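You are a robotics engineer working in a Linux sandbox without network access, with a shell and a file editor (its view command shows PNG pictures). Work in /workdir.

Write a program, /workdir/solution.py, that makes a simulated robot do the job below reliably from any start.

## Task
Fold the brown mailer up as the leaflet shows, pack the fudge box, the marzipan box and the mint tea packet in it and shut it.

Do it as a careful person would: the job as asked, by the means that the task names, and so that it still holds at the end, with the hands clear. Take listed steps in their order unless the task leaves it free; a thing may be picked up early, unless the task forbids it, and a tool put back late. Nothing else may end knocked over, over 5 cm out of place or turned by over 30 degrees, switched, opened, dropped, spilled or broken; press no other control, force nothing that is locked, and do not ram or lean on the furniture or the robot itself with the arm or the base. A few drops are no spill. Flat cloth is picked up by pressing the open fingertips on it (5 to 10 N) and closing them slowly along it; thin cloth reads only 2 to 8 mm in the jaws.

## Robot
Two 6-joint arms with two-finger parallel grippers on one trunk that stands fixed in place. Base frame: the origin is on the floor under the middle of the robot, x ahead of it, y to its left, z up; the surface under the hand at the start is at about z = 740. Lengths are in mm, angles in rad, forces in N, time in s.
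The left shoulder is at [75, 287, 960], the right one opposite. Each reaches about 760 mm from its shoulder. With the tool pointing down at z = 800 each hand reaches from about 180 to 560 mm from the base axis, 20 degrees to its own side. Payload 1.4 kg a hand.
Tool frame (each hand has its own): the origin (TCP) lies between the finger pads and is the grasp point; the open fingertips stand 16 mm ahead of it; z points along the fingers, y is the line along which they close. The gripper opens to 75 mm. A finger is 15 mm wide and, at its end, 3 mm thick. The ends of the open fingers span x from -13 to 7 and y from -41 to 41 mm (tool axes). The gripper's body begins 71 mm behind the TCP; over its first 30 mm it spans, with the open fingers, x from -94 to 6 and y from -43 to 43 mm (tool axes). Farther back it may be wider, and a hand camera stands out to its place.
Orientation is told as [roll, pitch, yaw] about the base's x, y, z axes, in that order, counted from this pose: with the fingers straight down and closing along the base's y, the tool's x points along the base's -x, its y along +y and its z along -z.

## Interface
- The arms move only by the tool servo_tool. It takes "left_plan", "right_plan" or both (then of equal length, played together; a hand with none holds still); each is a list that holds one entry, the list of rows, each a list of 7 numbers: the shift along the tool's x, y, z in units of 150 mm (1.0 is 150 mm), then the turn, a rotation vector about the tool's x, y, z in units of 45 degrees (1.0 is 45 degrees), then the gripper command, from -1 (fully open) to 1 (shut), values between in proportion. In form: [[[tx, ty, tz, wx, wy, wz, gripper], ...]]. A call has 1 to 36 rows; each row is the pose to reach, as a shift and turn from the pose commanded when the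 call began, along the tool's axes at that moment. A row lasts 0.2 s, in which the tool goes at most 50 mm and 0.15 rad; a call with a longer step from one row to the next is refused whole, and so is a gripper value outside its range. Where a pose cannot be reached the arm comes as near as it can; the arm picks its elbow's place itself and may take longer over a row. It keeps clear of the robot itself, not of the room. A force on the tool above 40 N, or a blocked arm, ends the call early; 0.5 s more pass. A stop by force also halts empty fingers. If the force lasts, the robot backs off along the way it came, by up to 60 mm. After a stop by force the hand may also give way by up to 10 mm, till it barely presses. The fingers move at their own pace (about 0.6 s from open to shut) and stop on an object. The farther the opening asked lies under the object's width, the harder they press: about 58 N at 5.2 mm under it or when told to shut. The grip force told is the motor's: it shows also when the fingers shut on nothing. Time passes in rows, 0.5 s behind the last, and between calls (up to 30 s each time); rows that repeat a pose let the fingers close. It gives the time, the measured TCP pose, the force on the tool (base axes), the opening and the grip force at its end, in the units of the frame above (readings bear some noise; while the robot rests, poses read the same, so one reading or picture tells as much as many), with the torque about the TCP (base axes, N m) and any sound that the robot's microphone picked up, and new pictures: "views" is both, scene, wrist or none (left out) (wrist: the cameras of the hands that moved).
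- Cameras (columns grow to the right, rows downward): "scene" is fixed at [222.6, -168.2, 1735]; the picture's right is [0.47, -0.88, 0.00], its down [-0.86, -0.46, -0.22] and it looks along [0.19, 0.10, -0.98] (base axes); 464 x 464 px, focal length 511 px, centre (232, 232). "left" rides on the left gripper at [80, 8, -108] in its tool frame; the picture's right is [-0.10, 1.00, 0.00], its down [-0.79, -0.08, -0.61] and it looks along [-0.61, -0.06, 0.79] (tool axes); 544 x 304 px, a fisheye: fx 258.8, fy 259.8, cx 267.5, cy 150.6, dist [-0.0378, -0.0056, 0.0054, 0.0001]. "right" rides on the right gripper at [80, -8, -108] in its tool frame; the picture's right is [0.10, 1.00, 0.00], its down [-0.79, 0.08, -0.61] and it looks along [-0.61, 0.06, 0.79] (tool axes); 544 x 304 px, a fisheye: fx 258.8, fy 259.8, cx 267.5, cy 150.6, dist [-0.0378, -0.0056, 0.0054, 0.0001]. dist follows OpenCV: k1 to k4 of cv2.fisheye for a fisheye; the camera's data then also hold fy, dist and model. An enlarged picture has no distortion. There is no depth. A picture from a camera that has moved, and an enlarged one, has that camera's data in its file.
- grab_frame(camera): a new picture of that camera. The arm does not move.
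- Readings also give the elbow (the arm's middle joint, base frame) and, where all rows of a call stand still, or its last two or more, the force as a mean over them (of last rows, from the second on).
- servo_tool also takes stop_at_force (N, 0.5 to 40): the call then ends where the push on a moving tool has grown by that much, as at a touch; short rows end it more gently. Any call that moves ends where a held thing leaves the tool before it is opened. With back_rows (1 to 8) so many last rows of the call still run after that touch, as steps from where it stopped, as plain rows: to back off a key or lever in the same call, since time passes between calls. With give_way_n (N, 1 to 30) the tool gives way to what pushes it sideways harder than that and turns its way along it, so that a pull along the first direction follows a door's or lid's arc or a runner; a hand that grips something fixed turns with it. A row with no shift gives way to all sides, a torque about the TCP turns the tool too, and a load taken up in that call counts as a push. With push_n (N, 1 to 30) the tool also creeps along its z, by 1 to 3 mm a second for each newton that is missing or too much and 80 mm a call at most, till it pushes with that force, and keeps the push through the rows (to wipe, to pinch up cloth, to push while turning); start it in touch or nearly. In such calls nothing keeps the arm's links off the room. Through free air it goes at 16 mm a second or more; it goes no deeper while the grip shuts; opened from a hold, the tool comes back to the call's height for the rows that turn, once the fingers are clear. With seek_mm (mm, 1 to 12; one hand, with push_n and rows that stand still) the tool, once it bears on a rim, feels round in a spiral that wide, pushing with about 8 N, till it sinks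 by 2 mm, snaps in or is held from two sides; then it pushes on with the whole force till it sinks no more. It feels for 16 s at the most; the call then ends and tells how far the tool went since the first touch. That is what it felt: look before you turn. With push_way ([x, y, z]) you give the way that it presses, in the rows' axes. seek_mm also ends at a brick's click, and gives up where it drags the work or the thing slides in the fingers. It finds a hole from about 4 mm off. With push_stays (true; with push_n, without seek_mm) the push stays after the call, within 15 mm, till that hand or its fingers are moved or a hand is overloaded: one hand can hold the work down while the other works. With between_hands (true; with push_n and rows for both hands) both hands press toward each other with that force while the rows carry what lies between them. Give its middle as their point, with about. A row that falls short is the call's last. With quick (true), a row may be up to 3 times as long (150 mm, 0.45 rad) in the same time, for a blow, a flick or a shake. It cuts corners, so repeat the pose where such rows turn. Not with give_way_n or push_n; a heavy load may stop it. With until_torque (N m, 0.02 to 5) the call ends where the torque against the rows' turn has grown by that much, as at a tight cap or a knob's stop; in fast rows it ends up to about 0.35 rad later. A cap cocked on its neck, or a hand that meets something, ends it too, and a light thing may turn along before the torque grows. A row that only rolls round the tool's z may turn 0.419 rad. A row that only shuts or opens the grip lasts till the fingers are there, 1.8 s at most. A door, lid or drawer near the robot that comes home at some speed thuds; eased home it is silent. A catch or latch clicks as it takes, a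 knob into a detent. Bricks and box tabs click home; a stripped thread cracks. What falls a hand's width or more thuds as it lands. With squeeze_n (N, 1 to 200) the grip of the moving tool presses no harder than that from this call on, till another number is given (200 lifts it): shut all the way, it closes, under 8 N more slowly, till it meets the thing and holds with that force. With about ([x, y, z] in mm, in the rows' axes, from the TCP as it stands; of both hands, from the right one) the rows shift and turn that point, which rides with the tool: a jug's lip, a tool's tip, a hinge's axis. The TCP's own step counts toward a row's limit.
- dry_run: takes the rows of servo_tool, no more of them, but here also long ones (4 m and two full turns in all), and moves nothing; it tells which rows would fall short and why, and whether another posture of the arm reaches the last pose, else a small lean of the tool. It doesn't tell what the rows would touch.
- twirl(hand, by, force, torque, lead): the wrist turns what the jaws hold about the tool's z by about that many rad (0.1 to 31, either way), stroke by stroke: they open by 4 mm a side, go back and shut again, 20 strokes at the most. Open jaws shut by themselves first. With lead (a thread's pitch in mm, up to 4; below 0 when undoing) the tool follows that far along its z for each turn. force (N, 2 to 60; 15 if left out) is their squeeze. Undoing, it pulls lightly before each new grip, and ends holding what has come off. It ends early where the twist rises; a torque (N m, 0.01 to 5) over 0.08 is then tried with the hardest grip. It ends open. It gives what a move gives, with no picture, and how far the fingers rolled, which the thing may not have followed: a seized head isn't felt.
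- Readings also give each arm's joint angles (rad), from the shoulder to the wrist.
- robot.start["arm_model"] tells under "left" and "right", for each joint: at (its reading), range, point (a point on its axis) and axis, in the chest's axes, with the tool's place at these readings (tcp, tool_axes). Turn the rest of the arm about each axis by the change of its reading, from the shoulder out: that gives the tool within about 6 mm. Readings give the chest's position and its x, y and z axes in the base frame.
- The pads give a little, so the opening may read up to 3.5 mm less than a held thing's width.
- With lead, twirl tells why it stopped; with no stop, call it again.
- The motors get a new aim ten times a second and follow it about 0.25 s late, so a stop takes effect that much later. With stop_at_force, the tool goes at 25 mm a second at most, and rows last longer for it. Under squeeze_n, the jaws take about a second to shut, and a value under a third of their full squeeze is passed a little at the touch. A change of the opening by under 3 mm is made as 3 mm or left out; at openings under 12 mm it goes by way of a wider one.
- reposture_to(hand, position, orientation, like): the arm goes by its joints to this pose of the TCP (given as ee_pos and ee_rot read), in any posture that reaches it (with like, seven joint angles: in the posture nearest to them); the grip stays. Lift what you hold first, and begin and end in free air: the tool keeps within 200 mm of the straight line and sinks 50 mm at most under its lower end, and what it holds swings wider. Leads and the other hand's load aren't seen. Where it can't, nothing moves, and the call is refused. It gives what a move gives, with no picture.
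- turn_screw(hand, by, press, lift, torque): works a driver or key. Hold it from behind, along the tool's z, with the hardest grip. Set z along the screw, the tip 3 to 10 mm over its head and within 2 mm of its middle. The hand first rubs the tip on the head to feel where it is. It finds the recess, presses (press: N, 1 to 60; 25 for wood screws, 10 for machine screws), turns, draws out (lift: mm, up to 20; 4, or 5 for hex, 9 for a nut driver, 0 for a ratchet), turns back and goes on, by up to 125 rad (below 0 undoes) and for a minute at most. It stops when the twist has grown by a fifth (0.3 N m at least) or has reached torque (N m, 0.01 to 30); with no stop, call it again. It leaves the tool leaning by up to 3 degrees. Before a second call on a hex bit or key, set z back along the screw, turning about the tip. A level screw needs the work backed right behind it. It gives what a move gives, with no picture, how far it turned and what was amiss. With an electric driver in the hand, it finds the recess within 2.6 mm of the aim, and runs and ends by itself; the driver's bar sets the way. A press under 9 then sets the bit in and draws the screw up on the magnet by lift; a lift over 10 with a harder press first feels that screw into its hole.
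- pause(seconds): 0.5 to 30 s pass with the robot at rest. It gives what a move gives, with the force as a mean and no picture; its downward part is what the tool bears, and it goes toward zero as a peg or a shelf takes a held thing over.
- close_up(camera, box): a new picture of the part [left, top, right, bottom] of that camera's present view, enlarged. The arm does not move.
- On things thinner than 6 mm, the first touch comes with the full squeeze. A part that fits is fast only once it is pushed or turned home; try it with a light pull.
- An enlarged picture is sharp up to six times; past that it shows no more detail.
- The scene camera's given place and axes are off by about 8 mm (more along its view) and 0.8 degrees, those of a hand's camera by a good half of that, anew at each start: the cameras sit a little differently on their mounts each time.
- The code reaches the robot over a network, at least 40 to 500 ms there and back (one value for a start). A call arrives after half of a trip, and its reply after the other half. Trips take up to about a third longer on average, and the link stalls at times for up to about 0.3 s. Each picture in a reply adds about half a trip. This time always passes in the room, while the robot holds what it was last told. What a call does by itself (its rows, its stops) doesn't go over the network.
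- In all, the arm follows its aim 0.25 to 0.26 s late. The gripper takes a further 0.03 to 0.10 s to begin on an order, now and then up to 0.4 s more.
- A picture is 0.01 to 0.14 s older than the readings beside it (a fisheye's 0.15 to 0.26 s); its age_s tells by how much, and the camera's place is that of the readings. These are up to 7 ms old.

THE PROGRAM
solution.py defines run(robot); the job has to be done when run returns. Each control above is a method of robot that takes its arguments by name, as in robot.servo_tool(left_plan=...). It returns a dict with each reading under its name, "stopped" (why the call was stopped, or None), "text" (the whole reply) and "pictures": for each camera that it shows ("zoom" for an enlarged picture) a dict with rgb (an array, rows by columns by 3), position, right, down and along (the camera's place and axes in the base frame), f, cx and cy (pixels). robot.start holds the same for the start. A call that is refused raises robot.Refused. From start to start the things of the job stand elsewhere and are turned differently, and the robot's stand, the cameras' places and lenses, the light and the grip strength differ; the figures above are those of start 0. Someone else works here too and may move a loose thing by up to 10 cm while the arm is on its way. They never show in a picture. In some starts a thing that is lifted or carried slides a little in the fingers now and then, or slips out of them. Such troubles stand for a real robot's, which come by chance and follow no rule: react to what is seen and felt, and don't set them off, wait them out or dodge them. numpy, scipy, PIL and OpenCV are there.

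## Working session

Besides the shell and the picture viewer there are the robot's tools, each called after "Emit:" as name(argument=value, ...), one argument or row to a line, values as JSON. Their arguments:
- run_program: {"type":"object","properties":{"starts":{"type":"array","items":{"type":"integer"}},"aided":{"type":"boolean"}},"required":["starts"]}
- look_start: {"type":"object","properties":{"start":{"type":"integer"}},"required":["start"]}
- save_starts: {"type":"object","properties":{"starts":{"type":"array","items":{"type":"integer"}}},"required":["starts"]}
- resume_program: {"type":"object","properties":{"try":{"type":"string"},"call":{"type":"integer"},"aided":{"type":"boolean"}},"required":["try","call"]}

Start 0 reads:
clock: 0.0
left_ee_pos: [262.4, 74.5, 1015.8]
left_ee_rot: [-0.01, 0.002, -0.007]
left_wrist_force: [-0.1, 0.0, -0.4]
left_wrist_torque: [-0.02, -0.03, -0.05]
left_width: 75.0
left_finger_force: 0.1
left_joint angles: [0.738, 0.244, 0.0, 1.41, 1.484, 1.562, 0.73]
left_elbow: [121.9, 244.1, 1216.0]
right_ee_pos: [307.4, -249.0, 1021.0]
right_ee_rot: [0.007, -0.007, 0.007]
right_wrist_force: [-0.5, -1.3, 0.1]
right_wrist_torque: [0.0, 0.0, -0.01]
right_width: 75.0
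right_finger_force: 0.0
right_joint angles: [0.171, 0.094, 0.0, 1.564, 1.477, 1.566, 0.164]
right_elbow: [104.1, -292.0, 1223.2]
chest position: [0.1, -0.1, 959.9]
chest axes: [[1.0, 0.0, 0.0], [0.0, 1.0, 0.0], [0.0, 0.0, 1.0]]
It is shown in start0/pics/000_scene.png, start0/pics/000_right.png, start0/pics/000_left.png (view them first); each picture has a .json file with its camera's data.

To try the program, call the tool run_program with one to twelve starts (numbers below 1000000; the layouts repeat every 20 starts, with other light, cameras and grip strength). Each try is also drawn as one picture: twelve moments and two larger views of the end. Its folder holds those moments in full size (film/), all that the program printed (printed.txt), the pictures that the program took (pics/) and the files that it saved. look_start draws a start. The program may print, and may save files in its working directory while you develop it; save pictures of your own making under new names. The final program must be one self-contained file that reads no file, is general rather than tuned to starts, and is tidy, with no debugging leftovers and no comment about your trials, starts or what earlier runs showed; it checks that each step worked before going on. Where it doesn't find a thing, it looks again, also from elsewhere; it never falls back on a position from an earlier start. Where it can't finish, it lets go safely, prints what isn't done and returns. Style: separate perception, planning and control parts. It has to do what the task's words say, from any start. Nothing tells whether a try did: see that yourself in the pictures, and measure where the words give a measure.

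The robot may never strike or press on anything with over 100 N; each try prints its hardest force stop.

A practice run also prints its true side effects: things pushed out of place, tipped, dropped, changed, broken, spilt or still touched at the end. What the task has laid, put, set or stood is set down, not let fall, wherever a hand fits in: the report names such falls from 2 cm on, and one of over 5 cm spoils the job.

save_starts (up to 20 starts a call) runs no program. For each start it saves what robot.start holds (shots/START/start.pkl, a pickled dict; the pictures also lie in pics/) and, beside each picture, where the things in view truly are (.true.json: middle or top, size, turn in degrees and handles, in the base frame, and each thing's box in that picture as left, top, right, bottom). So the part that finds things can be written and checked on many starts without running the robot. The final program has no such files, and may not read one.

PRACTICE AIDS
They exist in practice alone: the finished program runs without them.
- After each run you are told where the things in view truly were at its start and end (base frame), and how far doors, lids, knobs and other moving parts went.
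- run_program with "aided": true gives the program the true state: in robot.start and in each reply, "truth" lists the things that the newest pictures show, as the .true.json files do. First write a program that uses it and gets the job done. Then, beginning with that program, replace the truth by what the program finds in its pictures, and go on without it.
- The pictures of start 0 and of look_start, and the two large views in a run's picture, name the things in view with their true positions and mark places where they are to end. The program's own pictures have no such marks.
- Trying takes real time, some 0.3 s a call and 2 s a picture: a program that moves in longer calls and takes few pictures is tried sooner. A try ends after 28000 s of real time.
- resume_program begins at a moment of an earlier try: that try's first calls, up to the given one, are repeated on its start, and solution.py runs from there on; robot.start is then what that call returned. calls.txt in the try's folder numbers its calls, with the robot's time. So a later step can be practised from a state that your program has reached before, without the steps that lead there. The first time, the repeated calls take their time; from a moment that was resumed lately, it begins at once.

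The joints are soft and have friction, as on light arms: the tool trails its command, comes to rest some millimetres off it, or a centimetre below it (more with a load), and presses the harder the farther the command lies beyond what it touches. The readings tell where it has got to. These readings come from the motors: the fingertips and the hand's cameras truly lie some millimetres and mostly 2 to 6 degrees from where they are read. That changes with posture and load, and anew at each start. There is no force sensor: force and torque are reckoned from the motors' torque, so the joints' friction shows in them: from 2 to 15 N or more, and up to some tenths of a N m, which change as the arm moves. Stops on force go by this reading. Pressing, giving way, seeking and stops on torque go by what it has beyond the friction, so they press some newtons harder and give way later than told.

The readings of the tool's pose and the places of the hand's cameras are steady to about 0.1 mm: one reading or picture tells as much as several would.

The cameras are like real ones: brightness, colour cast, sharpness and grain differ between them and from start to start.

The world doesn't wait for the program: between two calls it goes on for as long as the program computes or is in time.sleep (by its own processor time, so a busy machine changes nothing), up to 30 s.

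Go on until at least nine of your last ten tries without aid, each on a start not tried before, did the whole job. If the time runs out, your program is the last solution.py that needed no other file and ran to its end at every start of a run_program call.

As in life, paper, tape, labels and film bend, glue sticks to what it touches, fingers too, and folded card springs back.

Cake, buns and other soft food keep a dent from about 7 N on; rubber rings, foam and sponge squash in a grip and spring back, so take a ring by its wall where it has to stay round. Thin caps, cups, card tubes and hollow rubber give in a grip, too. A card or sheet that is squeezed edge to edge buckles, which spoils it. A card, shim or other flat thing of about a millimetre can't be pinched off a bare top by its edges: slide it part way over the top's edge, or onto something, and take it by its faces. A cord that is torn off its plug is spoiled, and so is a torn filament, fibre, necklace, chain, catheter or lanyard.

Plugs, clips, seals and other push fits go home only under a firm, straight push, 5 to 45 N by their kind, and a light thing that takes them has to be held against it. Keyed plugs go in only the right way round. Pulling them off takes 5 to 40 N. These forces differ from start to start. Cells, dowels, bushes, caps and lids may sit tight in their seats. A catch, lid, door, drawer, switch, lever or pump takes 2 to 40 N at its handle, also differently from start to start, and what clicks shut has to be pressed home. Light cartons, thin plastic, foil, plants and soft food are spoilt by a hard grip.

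```bash
cd /workdir; ls -laR . | head -50; cat start0/pics/*.json; nproc; free -g; python3 -V
```

```text
.:
total 16
drwxr-xr-x  4 agent agent 4096 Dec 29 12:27 .
drwxr-xr-x 22 root  root  4096 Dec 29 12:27 ..
drwxr-xr-x  2 agent agent 4096 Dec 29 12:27 pics
drwxr-xr-x  3 agent agent 4096 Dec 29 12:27 start0

./pics:
total 8
drwxr-xr-x 2 agent agent 4096 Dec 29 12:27 .
drwxr-xr-x 4 agent agent 4096 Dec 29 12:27 ..

./start0:
total 12
drwxr-xr-x 3 agent agent 4096 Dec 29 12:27 .
drwxr-xr-x 4 agent agent 4096 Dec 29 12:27 ..
drwxr-xr-x 2 agent agent 4096 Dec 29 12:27 pics

./start0/pics:
total 840
drwxr-xr-x 2 agent agent   4096 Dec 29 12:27 .
drwxr-xr-x 3 agent agent   4096 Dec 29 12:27 ..
-rw-r--r-- 1 agent agent    274 Jan  1  1970 000_left.json
-rw-r--r-- 1 agent agent 257677 Jan  1  1970 000_left.png
-rw-r--r-- 1 agent agent    273 Jan  1  1970 000_right.json
-rw-r--r-- 1 agent agent 270664 Jan  1  1970 000_right.png
-rw-r--r-- 1 agent agent    197 Jan  1  1970 000_scene.json
-rw-r--r-- 1 agent agent 307148 Jan  1  1970 000_scene.png
{"position": [182.7, 84.0, 1123.2], "right": [0.1059, 0.9944, -0.0107], "down": [0.7875, -0.0773, 0.6115], "along": [0.6071, -0.0732, -0.7912], "f": 258.8, "cx": 267.5, "cy": 150.6, "fy": 259.8, "dist": [-0.0378, -0.0056, 0.0054, 0.0001], "model": "fisheye", "age_s": 0.244}{"position": [226.8, -257.6, 1128.5], "right": [-0.1031, 0.9946, 0.0057], "down": [0.7824, 0.0775, 0.618], "along": [0.6142, 0.0682, -0.7862], "f": 258.8, "cx": 267.5, "cy": 150.6, "fy": 259.8, "dist": [-0.0378, -0.0056, 0.0054, 0.0001], "model": "fisheye", "age_s": 0.226}{"position": [222.6, -168.2, 1735.0], "right": [0.4682, -0.8836, 0.0], "down": [-0.8626, -0.4571, -0.2167], "along": [0.1915, 0.1014, -0.9762], "f": 510.8, "cx": 232.0, "cy": 232.0, "age_s": 0.117}2
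               total        used        free      shared  buff/cache   available
Mem:               3           0           3           0           0           3
Swap:              0           0           0
Python 3.13.15
```

View /workdir/start0/pics/000_scene.png

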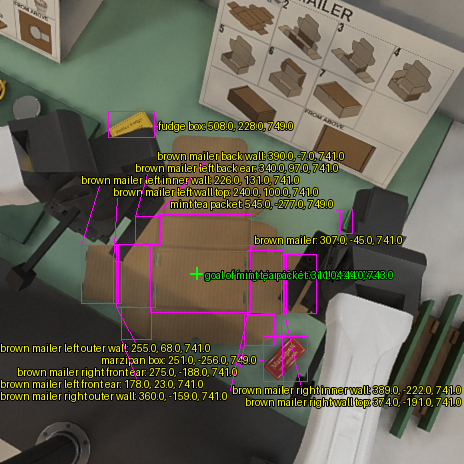

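View /workdir/start0/pics/000_right.png

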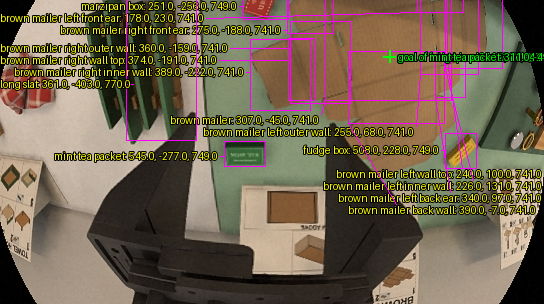

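View /workdir/start0/pics/000_left.png

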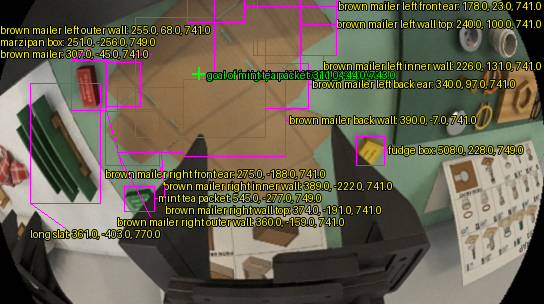

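Emit:
save_starts(
  starts=[0,1,2,3,4,5,6,7,8,9,10,11,12,13,14,15,16,17,18,19],
)

```text
shots/0: start.pkl, pics/000_scene.true.json, pics/000_right.true.json, pics/000_left.true.json
shots/1: start.pkl, pics/000_scene.true.json, pics/000_right.true.json, pics/000_left.true.json
shots/2: start.pkl, pics/000_scene.true.json, pics/000_right.true.json, pics/000_left.true.json
shots/3: start.pkl, pics/000_scene.true.json, pics/000_right.true.json, pics/000_left.true.json
shots/4: start.pkl, pics/000_scene.true.json, pics/000_right.true.json, pics/000_left.true.json
shots/5: start.pkl, pics/000_scene.true.json, pics/000_right.true.json, pics/000_left.true.json
shots/6: start.pkl, pics/000_scene.true.json, pics/000_right.true.json, pics/000_left.true.json
shots/7: start.pkl, pics/000_scene.true.json, pics/000_right.true.json, pics/000_left.true.json
shots/8: start.pkl, pics/000_scene.true.json, pics/000_right.true.json, pics/000_left.true.json
shots/9: start.pkl, pics/000_scene.true.json, pics/000_right.true.json, pics/000_left.true.json
shots/10: start.pkl, pics/000_scene.true.json, pics/000_right.true.json, pics/000_left.true.json
shots/11: start.pkl, pics/000_scene.true.json, pics/000_right.true.json, pics/000_left.true.json
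shots/12: start.pkl, pics/000_scene.true.json, pics/000_right.true.json, pics/000_left.true.json
shots/13: start.pkl, pics/000_scene.true.json, pics/000_right.true.json, pics/000_left.true.json
shots/14: start.pkl, pics/000_scene.true.json, pics/000_right.true.json, pics/000_left.true.json
shots/15: start.pkl, pics/000_scene.true.json, pics/000_right.true.json, pics/000_left.true.json
shots/16: start.pkl, pics/000_scene.true.json, pics/000_right.true.json, pics/000_left.true.json
shots/17: start.pkl, pics/000_scene.true.json, pics/000_right.true.json, pics/000_left.true.json
shots/18: start.pkl, pics/000_scene.true.json, pics/000_right.true.json, pics/000_left.true.json
shots/19: start.pkl, pics/000_scene.true.json, pics/000_right.true.json, pics/000_left.true.json
```

```bash
cd /workdir; ls -R shots/0; cat shots/0/pics/000_scene.true.json; echo; python3 -c "
import pickle
s=pickle.load(open('shots/0/start.pkl','rb'))
for k,v in s.items():
    if k=='pictures':
        for c,p in v.items(): print(c,{a:(b if a!='rgb' else b.shape) for a,b in p.items()})
    else: print(k,v)
"; pip list 2>/dev/null
```

```text
shots/0:
pics
start.pkl

shots/0/pics:
000_left.json
000_left.png
000_left.true.json
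000_right.json
000_right.png
000_right.true.json
000_scene.json
000_scene.png
000_scene.true.json
{"time_s": 0.0, "things": [{"name": "brown mailer", "centre": [307.0, -45.0, 741.0], "size": [186.0, 118.0, 3.0], "yaw": -65.0, "tilt": 0, "foot_top_z": [740.0, 743.0], "box": [150, 245, 250, 312]}, {"name": "fudge box", "centre": [508.0, 228.0, 749.0], "size": [82.0, 42.0, 18.0], "yaw": -31.0, "tilt": 0, "foot_top_z": [740.0, 758.0], "box": [108, 111, 154, 137]}, {"name": "brown mailer inside", "top": [311.0, -44.0, 743.0], "size": [142.0, 91.0], "yaw": -65.0}, {"name": "marzipan box", "centre": [251.0, -256.0, 749.0], "size": [78.0, 36.0, 18.0], "yaw": -16.0, "tilt": 0, "foot_top_z": [740.0, 758.0], "box": [263, 336, 307, 381]}, {"name": "mint tea packet", "centre": [545.0, -277.0, 749.0], "size": [74.0, 44.0, 18.0], "yaw": 94.0, "tilt": 0, "foot_top_z": [740.0, 758.0], "box": [340, 209, 352, 233]}, {"name": "brown mailer left outer wall", "centre": [255.0, 68.0, 741.0], "moves": "turns", "axis": [0.91, 0.42, 0.0], "pivot": [268.0, 39.0, 741.0], "now": -0.0, "shut_open": [90.0, 0.0], "box": [116, 244, 155, 307]}, {"name": "brown mailer left wall top", "centre": [240.0, 100.0, 741.0], "moves": "turns", "axis": [0.91, 0.42, 0.0], "pivot": [242.0, 96.0, 741.0], "now": 0.0, "shut_open": [90.0, 0.0], "box": [113, 261, 121, 303]}, {"name": "brown mailer left inner wall", "centre": [226.0, 131.0, 741.0], "handles": [[216.0, 152.0, 741.0]], "moves": "turns", "axis": [0.91, 0.42, 0.0], "pivot": [239.0, 103.0, 741.0], "now": 0.0, "shut_open": [90.0, 0.0], "box": [81, 245, 118, 303]}, {"name": "brown mailer left back ear", "centre": [340.0, 97.0, 741.0], "handles": [[327.0, 115.0, 741.0]], "moves": "turns", "axis": [0.91, 0.42, 0.0], "pivot": [352.0, 74.0, 741.0], "now": 0.0, "shut_open":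 [90.0, 0.0], "box": [135, 216, 160, 244]}, {"name": "brown mailer right front ear", "centre": [275.0, -188.0, 741.0], "handles": [[287.0, -205.0, 741.0]], "moves": "turns", "axis": [-0.91, -0.42, 0.0], "pivot": [262.0, -165.0, 741.0], "now": -0.0, "shut_open": [90.0, 0.0], "box": [244, 314, 274, 345]}, {"name": "brown mailer left front ear", "centre": [178.0, 23.0, 741.0], "handles": [[173.0, 43.0, 741.0]], "moves": "turns", "axis": [0.91, 0.42, 0.0], "pivot": [187.0, -2.0, 741.0], "now": -0.0, "shut_open": [90.0, 0.0], "box": [121, 307, 151, 339]}, {"name": "brown mailer right inner wall", "centre": [389.0, -222.0, 741.0], "handles": [[398.0, -243.0, 741.0]], "moves": "turns", "axis": [-0.91, -0.42, 0.0], "pivot": [376.0, -194.0, 741.0], "now": 0.0, "shut_open": [90.0, 0.0], "box": [284, 254, 316, 313]}, {"name": "brown mailer right wall top", "centre": [374.0, -191.0, 741.0], "moves": "turns", "axis": [-0.91, -0.42, 0.0], "pivot": [373.0, -187.0, 741.0], "now": 0.0, "shut_open": [90.0, 0.0], "box": [281, 254, 286, 313]}, {"name": "brown mailer right outer wall", "centre": [360.0, -159.0, 741.0], "moves": "turns", "axis": [-0.91, -0.42, 0.0], "pivot": [346.0, -130.0, 741.0], "now": -0.0, "shut_open": [90.0, 0.0], "box": [247, 250, 283, 315]}, {"name": "long slat", "centre": [361.0, -403.0, 770.0], "size": [278.0, 8.0, 45.0], "yaw": -180.0, "tilt": 0, "foot_top_z": [748.0, 793.0]}, {"name": "brown mailer back wall", "centre": [390.0, -7.0, 741.0], "moves": "turns", "axis": [0.42, -0.91, 0.0], "pivot": [361.0, -21.0, 741.0], "now": -0.0, "shut_open": [90.0, 0.0], "box": [157, 214, 251, 251]}]}
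stopped None
text clock: 0.0
left_ee_pos: [262.4, 74.5, 1015.8]
left_ee_rot: [-0.01, 0.002, -0.007]
left_wrist_force: [-0.1, 0.0, -0.4]
left_wrist_torque: [-0.02, -0.03, -0.05]
left_width: 75.0
left_finger_force: 0.1
left_joint angles: [0.738, 0.244, 0.0, 1.41, 1.484, 1.562, 0.73]
left_elbow: [121.9, 244.1, 1216.0]
right_ee_pos: [307.4, -249.0, 1021.0]
right_ee_rot: [0.007, -0.007, 0.007]
right_wrist_force: [-0.5, -1.3, 0.1]
right_wrist_torque: [0.0, 0.0, -0.01]
right_width: 75.0
right_finger_force: 0.0
right_joint angles: [0.171, 0.094, 0.0, 1.564, 1.477, 1.566, 0.164]
right_elbow: [104.1, -292.0, 1223.2]
chest position: [0.1, -0.1, 959.9]
chest axes: [[1.0, 0.0, 0.0], [0.0, 1.0, 0.0], [0.0, 0.0, 1.0]]
clock 0.0
left_ee_pos [262.4, 74.5, 1015.8]
left_ee_rot [-0.01, 0.002, -0.007]
left_wrist_force [-0.1, 0.0, -0.4]
left_wrist_torque [-0.02, -0.03, -0.05]
left_width 75.0
left_finger_force 0.1
left_joint angles [0.738, 0.244, 0.0, 1.41, 1.484, 1.562, 0.73]
left_elbow [121.9, 244.1, 1216.0]
right_ee_pos [307.4, -249.0, 1021.0]
right_ee_rot [0.007, -0.007, 0.007]
right_wrist_force [-0.5, -1.3, 0.1]
right_wrist_torque [0.0, 0.0, -0.01]
right_width 75.0
right_finger_force 0.0
right_joint angles [0.171, 0.094, 0.0, 1.564, 1.477, 1.566, 0.164]
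right_elbow [104.1, -292.0, 1223.2]
chest position [0.1, -0.1, 959.9]
chest axes [[1.0, 0.0, 0.0], [0.0, 1.0, 0.0], [0.0, 0.0, 1.0]]
scene {'position': array([ 222.6, -168.2, 1735. ]), 'right': array([ 0.4682, -0.8836,  0.    ]), 'down': array([-0.8626, -0.4571, -0.2167]), 'along': array([ 0.1915,  0.1014, -0.9762]), 'f': 510.8, 'cx': 232.0, 'cy': 232.0, 'age_s': 0.117, 'rgb': (464, 464, 3)}
right {'position': array([ 226.8, -257.6, 1128.5]), 'right': array([-0.1031,  0.9946,  0.0057]), 'down': array([0.7824, 0.0775, 0.618 ]), 'along': array([ 0.6142,  0.0682, -0.7862]), 'f': 258.8, 'cx': 267.5, 'cy': 150.6, 'fy': 259.8, 'dist': array([-0.0378, -0.0056,  0.0054,  0.0001]), 'model': 'fisheye', 'age_s': 0.226, 'rgb': (304, 544, 3)}
left {'position': array([ 182.7,   84. , 1123.2]), 'right': array([ 0.1059,  0.9944, -0.0107]), 'down': array([ 0.7875, -0.0773,  0.6115]), 'along': array([ 0.6071, -0.0732, -0.7912]), 'f': 258.8, 'cx': 267.5, 'cy': 150.6, 'fy': 259.8, 'dist': array([-0.0378, -0.0056,  0.0054,  0.0001]), 'model': 'fisheye', 'age_s': 0.244, 'rgb': (304, 544, 3)}
arm_model {'left': {'at': [0.7374, 0.24382, 0.0, 1.40953, 1.48301, 1.56137, 0.73025], 'range': [[-2.58309, 3.01942], [-1.53589, 2.05949], [0.0, 0.0], [0.03491, 3.05433], [-1.53589, 1.53589], [0.03491, 3.10669], [-2.05949, 2.05949]], 'point': [[60.0, 300.0, -40.9], [74.8, 286.5, 0.0], [74.8, 286.5, 0.0], [122.0, 243.7, 256.2], [306.4, 76.2, 295.8], [335.9, 49.4, 222.0], [306.6, 75.6, 186.5]], 'axis': [[0.0, 0.0, -1.0], [0.6724, 0.7402, 0.0], [0.0, 0.0, 0.0], [0.6724, 0.7402, 0.0], [0.6724, 0.7402, 0.0], [0.7402, -0.6724, 0.0053], [0.0024, 0.0105, 0.9999]], 'slides': [False, False, False, False, False, False, False], 'tcp': [262.3, 74.5, 55.6], 'tool_axes': [[-1.0, 0.0072, 0.0023], [0.0072, 0.9999, -0.0105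], [-0.0024, -0.0105, -0.9999]]}, 'right': {'at': [0.17104, 0.09425, 0.0, 1.56329, 1.47672, 1.56521, 0.16406], 'range': [[-2.58309, 3.01942], [-1.53589, 2.05949], [0.0, 0.0], [0.03491, 3.05433], [-1.53589, 1.53589], [0.03491, 3.10669], [-2.05949, 2.05949]], 'point': [[60.0, -300.0, -40.9], [79.7, -296.6, 0.0], [79.7, -296.6, 0.0], [104.2, -292.3, 262.8], [349.8, -249.9, 301.4], [389.3, -243.1, 227.7], [350.6, -249.6, 192.1]], 'axis': [[0.0, 0.0, 1.0], [-0.1703, 0.9854, 0.0], [0.0, 0.0, 0.0], [-0.1703, 0.9854, 0.0], [-0.1703, 0.9854, 0.0], [-0.9854, -0.1703, -0.0073], [0.0063, 0.0068, -1.0]], 'slides': [False, False, False, False, False, False, False], 'tcp': [307.4, -249.0, 60.8], 'tool_axes': [[-1.0, -0.007, -0.0063], [-0.0071, 1.0, 0.0068], [0.0063, 0.0068, -1.0]]}}
```

```bash
cd /workdir; mkdir -p tmp; python3 -c "
from PIL import Image
for k in range(2):
    im=Image.new('RGB',(464*4,464*3))
    for i in range(12):
        s=k*12+i
        if s<20: im.paste(Image.open(f'shots/{s}/pics/000_scene.png'),((i%4)*464,(i//4)*464))
    im.save(f'tmp/m{k}.png')
"
```

```text
(no output)
```

View /workdir/tmp/m0.png

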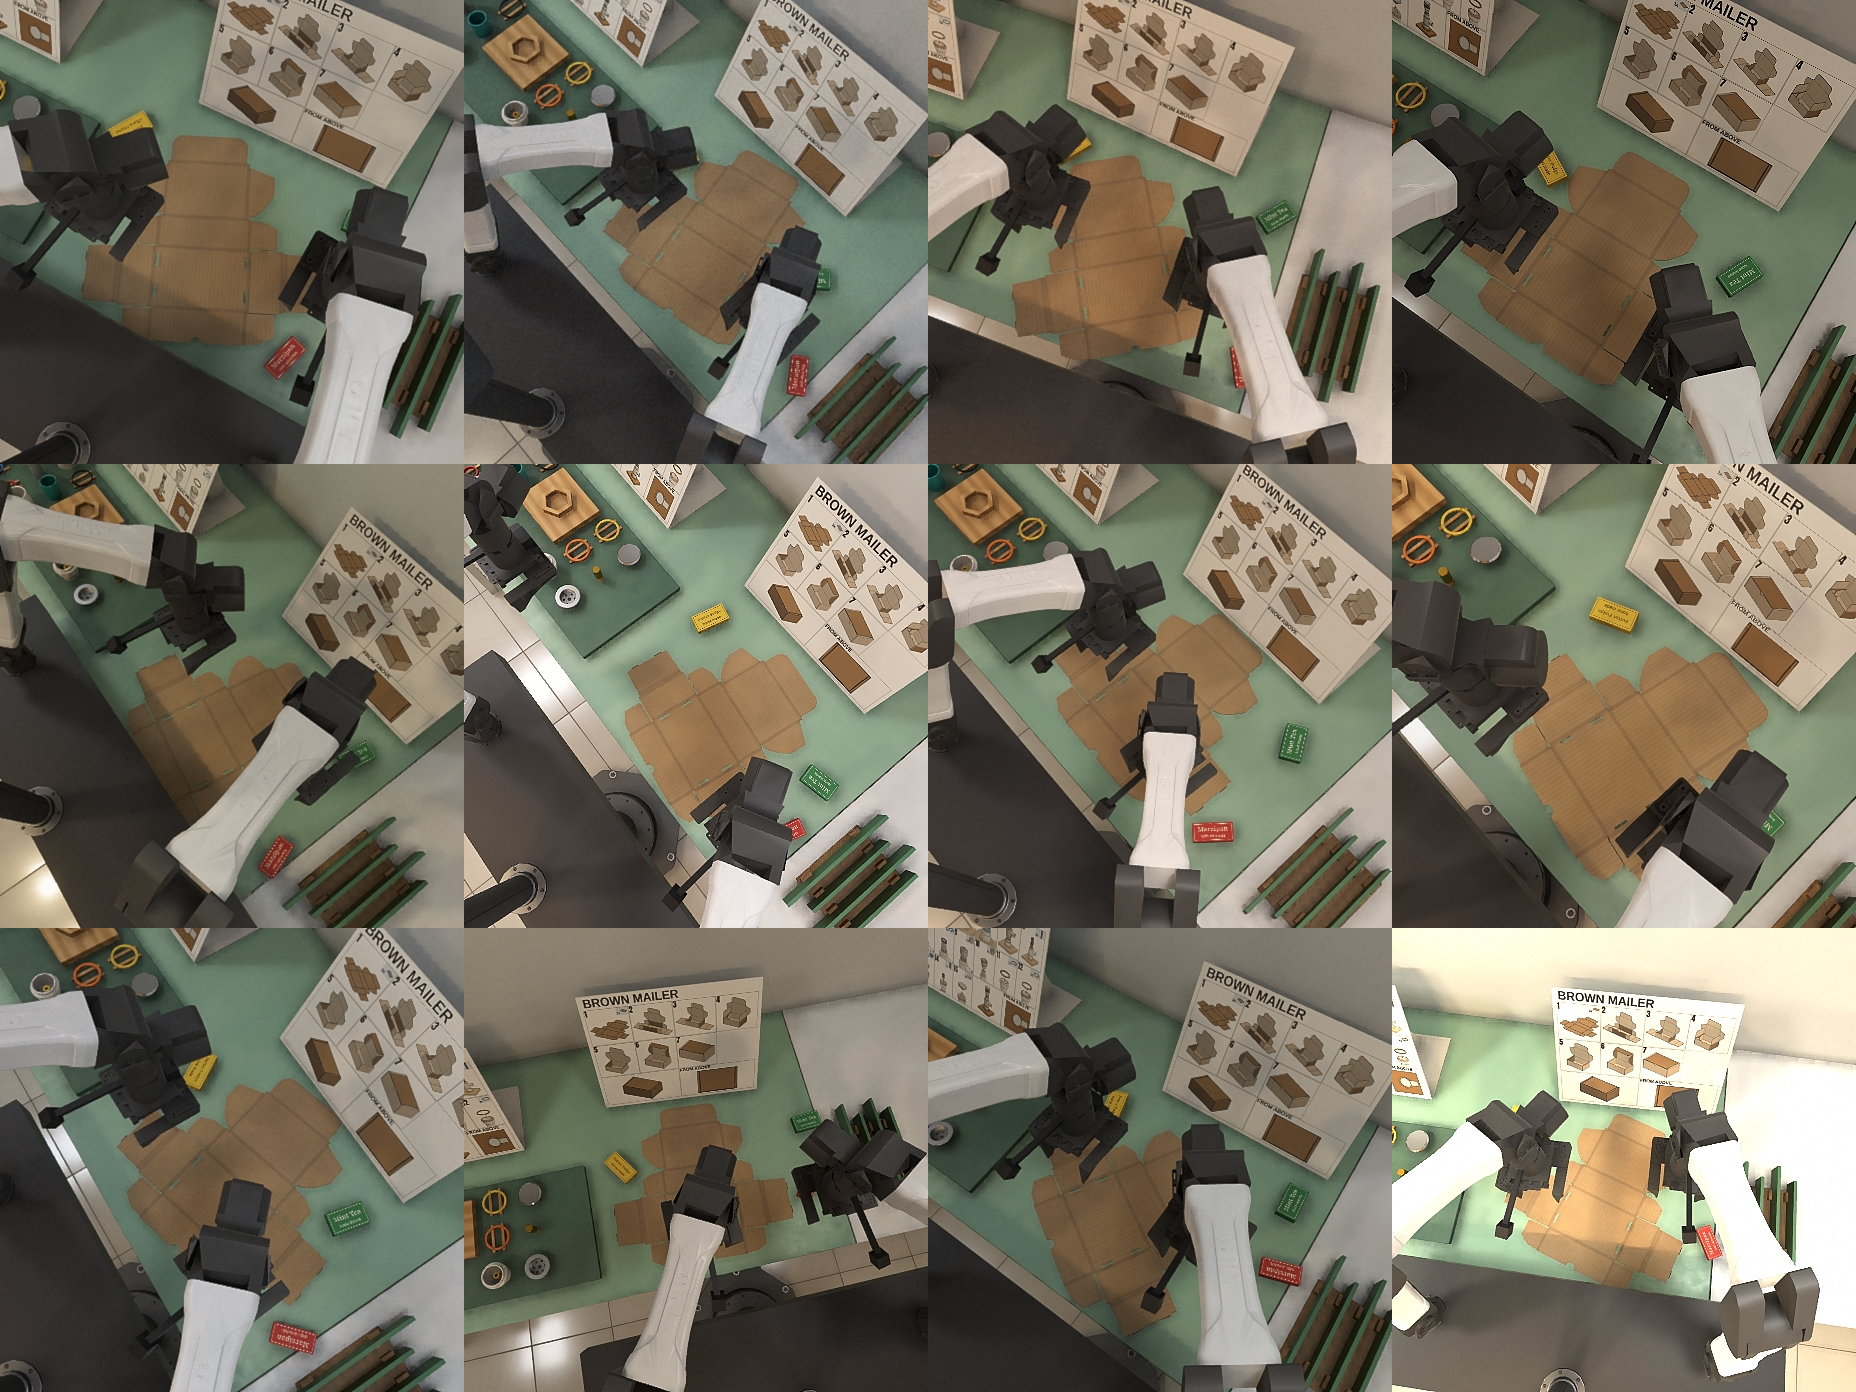

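View /workdir/tmp/m1.png

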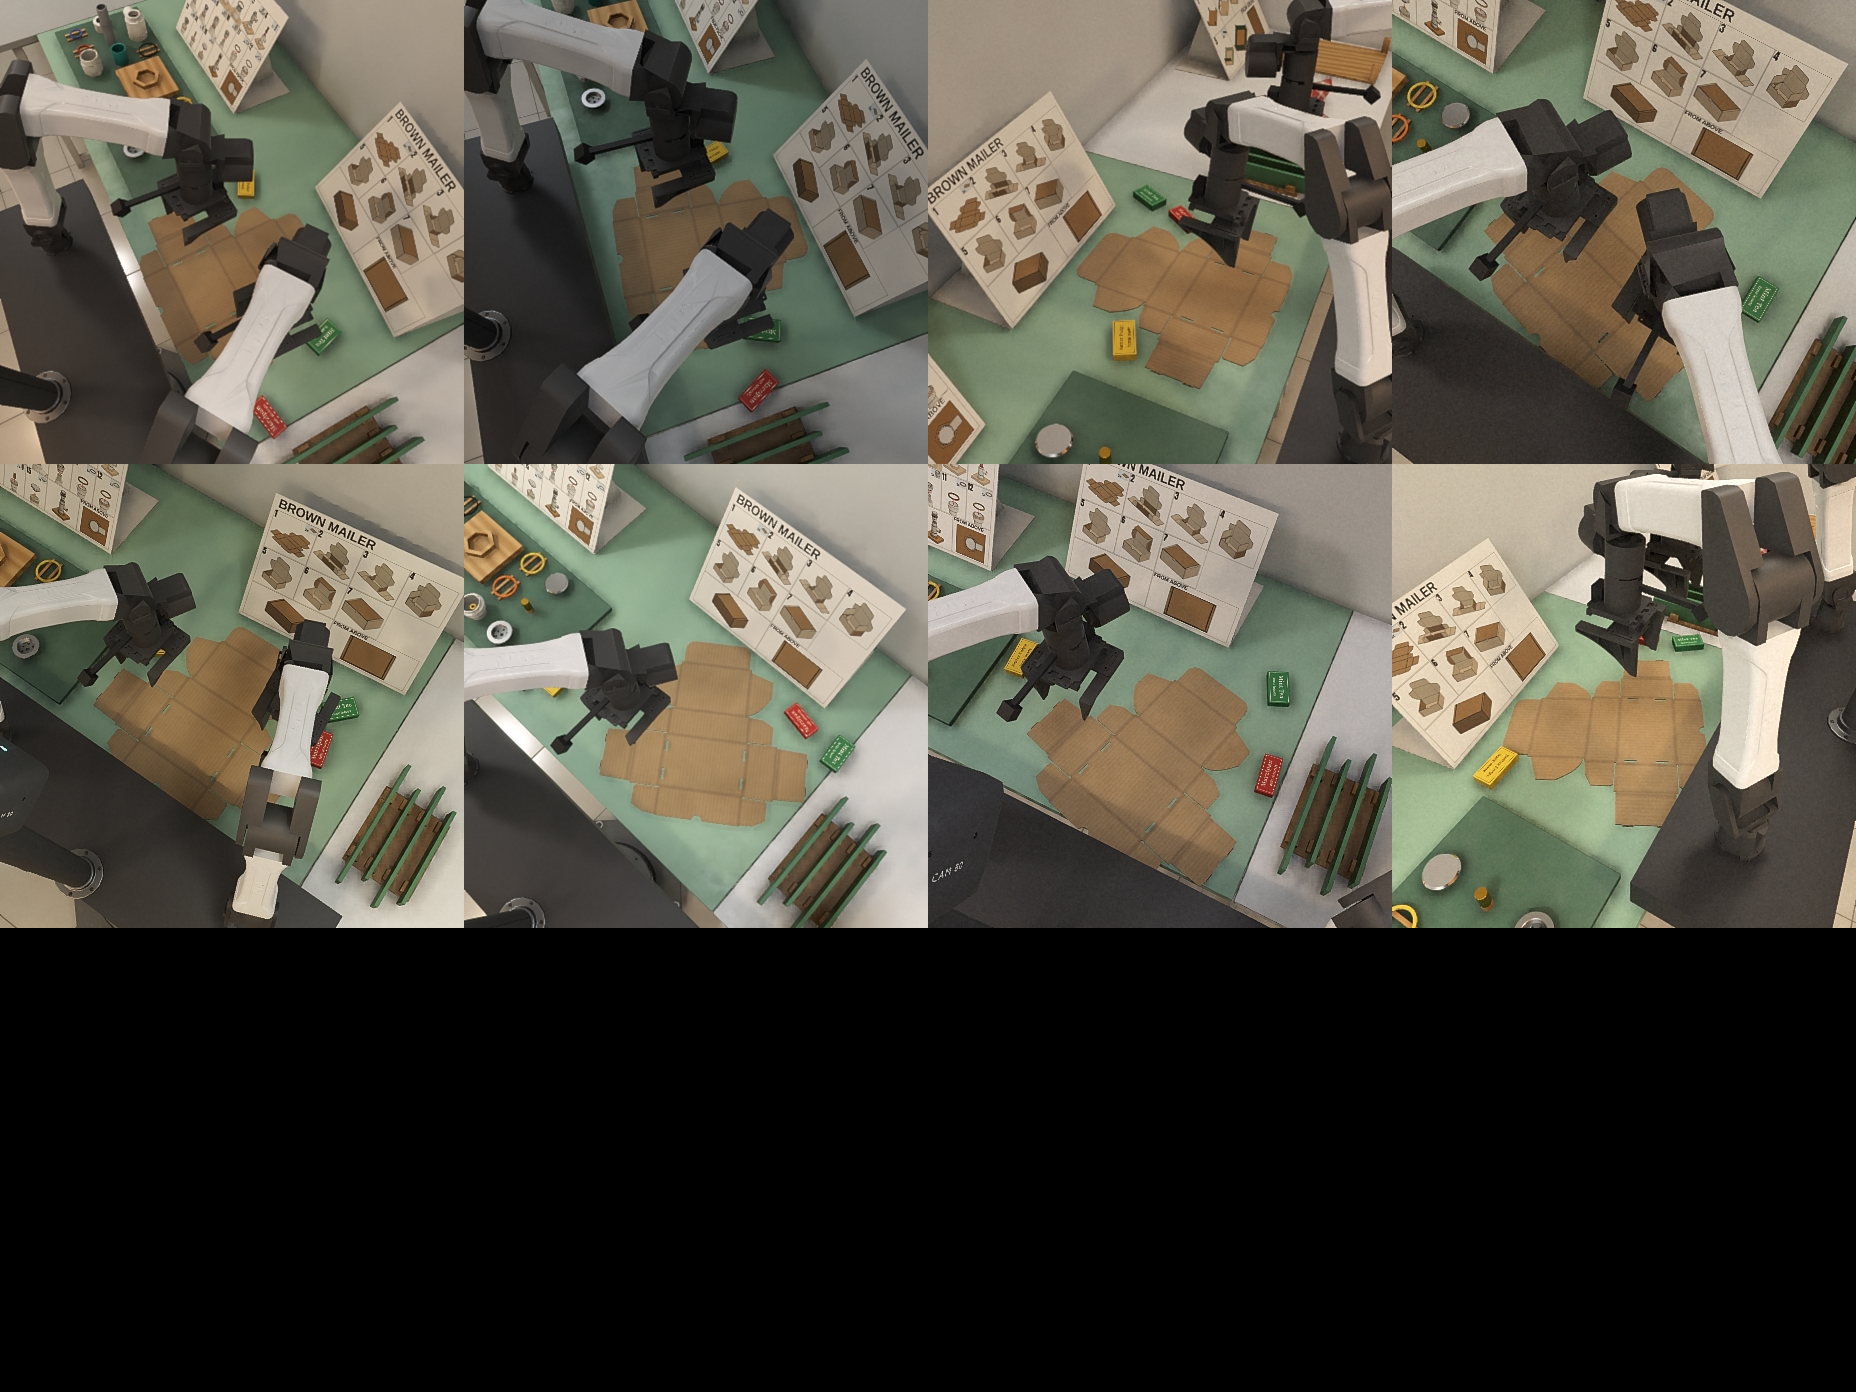

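```bash
cd /workdir; cat > tmp/tab.py <<'E'
import json,glob,numpy as np,pickle
for s in range(20):
    T={}
    for f in glob.glob(f'shots/{s}/pics/*.true.json'):
        for t in json.load(open(f))['things']: T[t['name']]=t
    m=T.get('brown mailer'); st=pickle.load(open(f'shots/{s}/start.pkl','rb'))
    print(s,m['centre'],m['size'],m['yaw'],T.get('brown mailer inside',{}).get('size'),'chest',st['chest position'],'cam',st['scene']['position'],st['scene']['f'], st['left_ee_pos'],st['right_ee_pos'])
    for n in ['fudge box','marzipan box','mint tea packet']:
        if n in T: print('     ',n,T[n]['centre'],T[n]['size'],T[n]['yaw'])
    print('    others',[ (n,t.get('centre')) for n,t in T.items() if 'mailer' not in n and n not in ['fudge box','marzipan box','mint tea packet']])
E
python3 tmp/tab.py
cat > tmp/tab2.py <<'E'
import json,glob,numpy as np,pickle
from collections import defaultdict
D=defaultdict(list)
for s in range(20):
    T={}
    for f in glob.glob(f'shots/{s}/pics/*.true.json'):
        for t in json.load(open(f))['things']: T[t['name']]=t
    m=T.get('brown mailer')
    a=np.radians(m['yaw']+90); c=np.array(m['centre'])
    R=np.array([[np.cos(a),-np.sin(a),0],[np.sin(a),np.cos(a),0],[0,0,1]])
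    for n,t in T.items():
        if 'pivot' in t:
            D[n].append(np.r_[R.T@(t['centre']-c),R.T@(t['pivot']-c),R.T@t['axis'],R.T@(t['handles'][0]-c) if 'handles' in t else [0,0,0],t['shut_open'],t['now']])
        if 'top' in t and 'mailer' in n: D[n].append(np.r_[R.T@(t['top']-c)])
np.set_printoptions(precision=1,suppress=True,linewidth=200)
for n,v in sorted(D.items()):
    v=np.array(v); print(n,len(v)); print('   ',v.mean(0)); print('   ',v.std(0))
E
python3 tmp/tab2.py; python3 -c "import numpy,scipy,cv2,PIL;print(numpy.__version__,scipy.__version__,cv2.__version__)"; python3 -c "import mujoco"; python3 -c "import matplotlib"; which gcc g++ cc
```

```text
brown mailer back wall 17
    [90.7 -0.2  0.  58.9 -0.1  0.  -0.  -1.   0.   0.   0.   0.  90.   0.   0. ]
    [0.4 0.6 0.  0.3 0.5 0.  0.  0.  0.  0.  0.  0.  0.  0.  0. ]
brown mailer front wall 18
    [-90.1  -0.1   0.  -59.   -0.    0.    0.    1.    0.    0.    0.    0.   90.    0.    0. ]
    [0.3 0.5 0.  0.3 0.4 0.  0.  0.  0.  0.  0.  0.  0.  0.  0. ]
brown mailer inside 20
    [ 4. -0.  2.]
    [0.3 0.4 0. ]
brown mailer left back ear 16
    [ 89.2 116.1   0.   91.2  89.8   0.    1.   -0.    0.   85.2 136.8   0.   90.    0.    0. ]
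    [0.6 0.6 0.  0.5 0.6 0.  0.  0.  0.  0.6 0.5 0.  0.  0.  0. ]
brown mailer left front ear 18
    [-89.1 116.1   0.  -91.2  89.7   0.    1.   -0.    0.  -85.1 136.8   0.   90.    0.    0. ]
    [0.6 0.4 0.  0.6 0.5 0.  0.  0.  0.  0.7 0.5 0.  0.  0.  0. ]
brown mailer left inner wall 15
    [  0.1 194.1   0.   -0.1 163.    0.    1.   -0.    0.    0.  217.4   0.   90.    0.    0. ]
    [0.9 0.5 0.  0.8 0.4 0.  0.  0.  0.  1.  0.4 0.  0.  0.  0. ]
brown mailer left lid wing 3
    [180.  105.5   0.  177.7  82.    0.    1.   -0.    0.  191.7 128.    0.   90.    0.    0. ]
    [0.8 0.5 0.  0.4 1.1 0.  0.  0.  0.  0.5 0.6 0.  0.  0.  0. ]
brown mailer left outer wall 19
    [ -0.  125.    0.   -0.   93.2   0.    1.   -0.    0.    0.    0.    0.   90.    0.    0. ]
    [0.5 0.3 0.  0.5 0.3 0.  0.  0.  0.  0.  0.  0.  0.  0.  0. ]
brown mailer left wall top 19
    [  0.  159.8   0.   -0.1 156.1   0.    1.   -0.    0.    0.    0.    0.   90.    0.    0. ]
    [0.6 0.4 0.  0.8 0.3 0.  0.  0.  0.  0.  0.  0.  0.  0.  0. ]
brown mailer right back ear 10
    [  89.2 -116.5    0.    91.1  -90.3    0.    -1.     0.     0.    85.3 -137.2    0.    90.     0.     0. ]
    [0.7 0.6 0.  0.5 0.7 0.  0.  0.  0.  0.7 0.5 0.  0.  0.  0. ]
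brown mailer right front ear 14
    [ -89.2 -116.2    0.   -91.2  -89.9    0.    -1.     0.     0.   -85.3 -136.8    0.    90.     0.     0. ]
    [0.7 0.5 0.  0.8 0.3 0.  0.  0.  0.  0.8 0.4 0.  0.  0.  0. ]
brown mailer right inner wall 18
    [  -0.  -194.3    0.    -0.  -163.2    0.    -1.     0.     0.    -0.1 -217.5    0.1   90.     0.     0. ]
    [1.1 0.4 0.  0.8 0.3 0.  0.  0.  0.  1.2 0.4 0.2 0.  0.  0. ]
brown mailer right lid wing 3
    [ 179.9 -106.3    0.   177.8  -82.8    0.    -1.     0.     0.   192.1 -129.1    0.    90.     0.     0. ]
    [0.4 0.7 0.  0.3 0.6 0.  0.  0.  0.  0.6 1.  0.  0.  0.  0. ]
brown mailer right outer wall 17
    [   0.  -125.     0.    -0.1  -93.4    0.    -1.     0.     0.     0.     0.     0.    90.     0.     0. ]
    [0.8 0.3 0.  0.6 0.4 0.  0.  0.  0.  0.  0.  0.  0.  0.  0. ]
brown mailer right wall top 18
    [  -0.1 -160.     0.     0.  -156.3    0.    -1.     0.     0.     0.     0.     0.    90.     0.     0. ]
    [0.9 0.3 0.  0.9 0.4 0.  0.  0.  0.  0.  0.  0.  0.  0.  0. ]
2.3.5 1.16.1 4.12.0Traceback (most recent call last):
  File "/workdir/tmp/tab.py", line 7, in <module>
    print(s,m['centre'],m['size'],m['yaw'],T.get('brown mailer inside',{}).get('size'),'chest',st['chest position'],'cam',st['scene']['position'],st['scene']['f'], st['left_ee_pos'],st['right_ee_pos'])
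                                                                                                                          ~~^^^^^^^^^
KeyError: 'scene'
Traceback (most recent call last):
  File "<string>", line 1, in <module>
    import matplotlib
ModuleNotFoundError: No module named 'matplotlib'
which: no gcc in (/usr/local/sbin:/usr/local/bin:/usr/sbin:/usr/bin:/sbin:/bin)
which: no g++ in (/usr/local/sbin:/usr/local/bin:/usr/sbin:/usr/bin:/sbin:/bin)
which: no cc in (/usr/local/sbin:/usr/local/bin:/usr/sbin:/usr/bin:/sbin:/bin)
```

```bash
cd /workdir; cat > solution.py <<'E'
def run(robot):
    print(robot.start.keys())
    print([t['name'] for t in robot.start.get('truth',[])])
    for box in ([280,20,464,204],[320,20,400,100],[360,50,440,130],[390,90,464,164],[290,60,370,140],[320,90,400,170],[350,120,430,200],[160,180,340,360],[160,180,250,270],[160,260,250,350],[240,180,330,270]):
        r=robot.close_up(camera='scene',box=box)
        print(r.keys(), r['text'], r['pictures']['zoom']['rgb'].shape)
E
```

```text
(no output)
```

Emit:
run_program(
  starts=[5],
  aided=true,
)

```text
start 5: the program ran to its end; ended at 1 s after 11 calls; force stops 0; side effects: none; picture: runs/002_start5/film.png
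truly, at the start (base frame, mm): brown mailer middle [386.0, 24.0, 741.0], turned -97.0 degrees; fudge box middle [598.0, 234.0, 749.0], turned -13.0 degrees; brown mailer inside top [390.0, 23.0, 743.0], turned -97.0 degrees; marzipan box middle [415.0, -254.0, 749.0], turned -15.0 degrees; mint tea packet middle [544.0, -218.0, 749.0], turned 103.0 degrees; waste strainer middle [361.0, 481.0, 765.0], turned -90.0 degrees; waste bowl middle [361.0, 571.0, 780.0], turned -90.0 degrees; brown mailer right inner wall middle [362.0, -169.0, 741.0], turned to 0.0 degrees (shut 90.0, open 0.0); brown mailer right front ear middle [283.0, -80.0, 741.0], turned to -0.0 degrees (shut 90.0, open 0.0); brown mailer right wall top middle [366.0, -135.0, 741.0], turned to 0.0 degrees (shut 90.0, open 0.0); brown mailer right outer wall middle [370.0, -100.0, 741.0], turned to -0.0 degrees (shut 90.0, open 0.0); thumb screw middle [451.0, 481.0, 779.0], turned -90.0 degrees; brown mailer right back ear middle [460.0, -103.0, 741.0], turned to 0.0 degrees (shut 90.0, open 0.0); waste gasket middle [451.0, 571.0, 765.0], turned -90.0 degrees; brown mailer front wall middle [297.0, 35.0, 741.0], turned to 0.0 degrees (shut 90.0, open 0.0); long slat middle [461.0, -353.0, 770.0], turned -180.0 degrees
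truly, at the end (base frame, mm): brown mailer middle [386.0, 24.0, 741.0], turned -97.0 degrees; fudge box middle [598.0, 234.0, 749.0], turned -13.0 degrees; brown mailer inside top [390.0, 23.0, 743.0], turned -97.0 degrees; marzipan box middle [415.0, -254.0, 749.0], turned -15.0 degrees; mint tea packet middle [544.0, -218.0, 749.0], turned 103.0 degrees; waste strainer middle [361.0, 481.0, 765.0], turned -90.0 degrees; waste bowl middle [361.0, 571.0, 780.0], turned -90.0 degrees; brown mailer right inner wall middle [362.0, -169.0, 741.0], turned to 0.0 degrees (shut 90.0, open 0.0); brown mailer right front ear middle [283.0, -80.0, 741.0], turned to -0.0 degrees (shut 90.0, open 0.0); brown mailer right wall top middle [366.0, -135.0, 741.0], turned to 0.0 degrees (shut 90.0, open 0.0); brown mailer right outer wall middle [370.0, -100.0, 741.0], turned to -0.0 degrees (shut 90.0, open 0.0); thumb screw middle [451.0, 481.0, 779.0], turned -90.0 degrees; brown mailer right back ear middle [460.0, -103.0, 741.0], turned to 0.0 degrees (shut 90.0, open 0.0); waste gasket middle [451.0, 571.0, 765.0], turned -90.0 degrees; brown mailer front wall middle [297.0, 35.0, 741.0], turned to 0.0 degrees (shut 90.0, open 0.0); long slat middle [461.0, -353.0, 770.0], turned -180.0 degrees
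truly, parts that move: brown mailer right inner wall turns from 90 (shut) to 0 (open) degrees: 0 at the start, 0 to 0 on the way, 0 at the end; brown mailer right front ear turns from 90 (shut) to 0 (open) degrees: -0 at the start, -0 to -0 on the way, -0 at the end; brown mailer right wall top turns from 90 (shut) to 0 (open) degrees: 0 at the start, 0 to 0 on the way, 0 at the end; brown mailer right outer wall turns from 90 (shut) to 0 (open) degrees: -0 at the start, -0 to -0 on the way, -0 at the end; brown mailer right back ear turns from 90 (shut) to 0 (open) degrees: 0 at the start, 0 to 0 on the way, 0 at the end; brown mailer front wall turns from 90 (shut) to 0 (open) degrees: 0 at the start, 0 to 0 on the way, 0 at the end
d', 'text', 'clock', 'left_ee_pos', 'left_ee_rot', 'left_wrist_force', 'left_wrist_torque', 'left_width', 'left_finger_force', 'left_joint angles', 'left_elbow', 'right_ee_pos', 'right_ee_rot', 'right_wrist_force', 'right_wrist_torque', 'right_width', 'right_finger_force', 'right_joint angles', 'right_elbow', 'chest position', 'chest axes', 'truth', 'pictures', 'arm_model'])
['brown mailer', 'fudge box', 'brown mailer inside', 'marzipan box', 'mint tea packet', 'waste strainer', 'waste bowl', 'brown mailer right inner wall', 'brown mailer right front ear', 'brown mailer right wall top', 'brown mailer right outer wall', 'thumb screw', 'brown mailer right back ear', 'waste gasket', 'brown mailer front wall', 'long slat']
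dict_keys(['stopped', 'text', '2.52 times; it has an f, cx and cy of its own', 'truth', 'pictures']) 2.52 times; it has an f, cx and cy of its own (464, 464, 3)
dict_keys(['stopped', 'text', '5.80 times; it has an f, cx and cy of its own', 'truth', 'pictures']) 5.80 times; it has an f, cx and cy of its own (464, 464, 3)
dict_keys(['stopped', 'text', '5.80 times; it has an f, cx and cy of its own', 'truth', 'pictures']) 5.80 times; it has an f, cx and cy of its own (464, 464, 3)
dict_keys(['stopped', 'text', '6.27 times; it has an f, cx and cy of its own', 'truth', 'pictures']) 6.27 times; it has an f, cx and cy of its own (464, 464, 3)
dict_keys(['stopped', 'text', '5.80 times; it has an f, cx and cy of its own', 'truth', 'pictures']) 5.80 times; it has an f, cx and cy of its own (464, 464, 3)
dict_keys(['stopped', 'text', '5.80 times; it has an f, cx and cy of its own', 'truth', 'pictures']) 5.80 times; it has an f, cx and cy of its own (464, 464, 3)
dict_keys(['stopped', 'text', '5.80 times; it has an f, cx and cy of its own', 'truth', 'pictures']) 5.80 times; it has an f, cx and cy of its own (464, 464, 3)
dict_keys(['stopped', 'text', '2.58 times; it has an f, cx and cy of its own', 'truth', 'pictures']) 2.58 times; it has an f, cx and cy of its own (464, 464, 3)
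dict_keys(['stopped', 'text', '5.16 times; it has an f, cx and cy of its own', 'truth', 'pictures']) 5.16 times; it has an f, cx and cy of its own (464, 464, 3)
dict_keys(['stopped', 'text', '5.16 times; it has an f, cx and cy of its own', 'truth', 'pictures']) 5.16 times; it has an f, cx and cy of its own (464, 464, 3)
dict_keys(['stopped', 'text', '5.16 times; it has an f, cx and cy of its own', 'truth', 'pictures']) 5.16 times; it has an f, cx and cy of its own (464, 464, 3)
```

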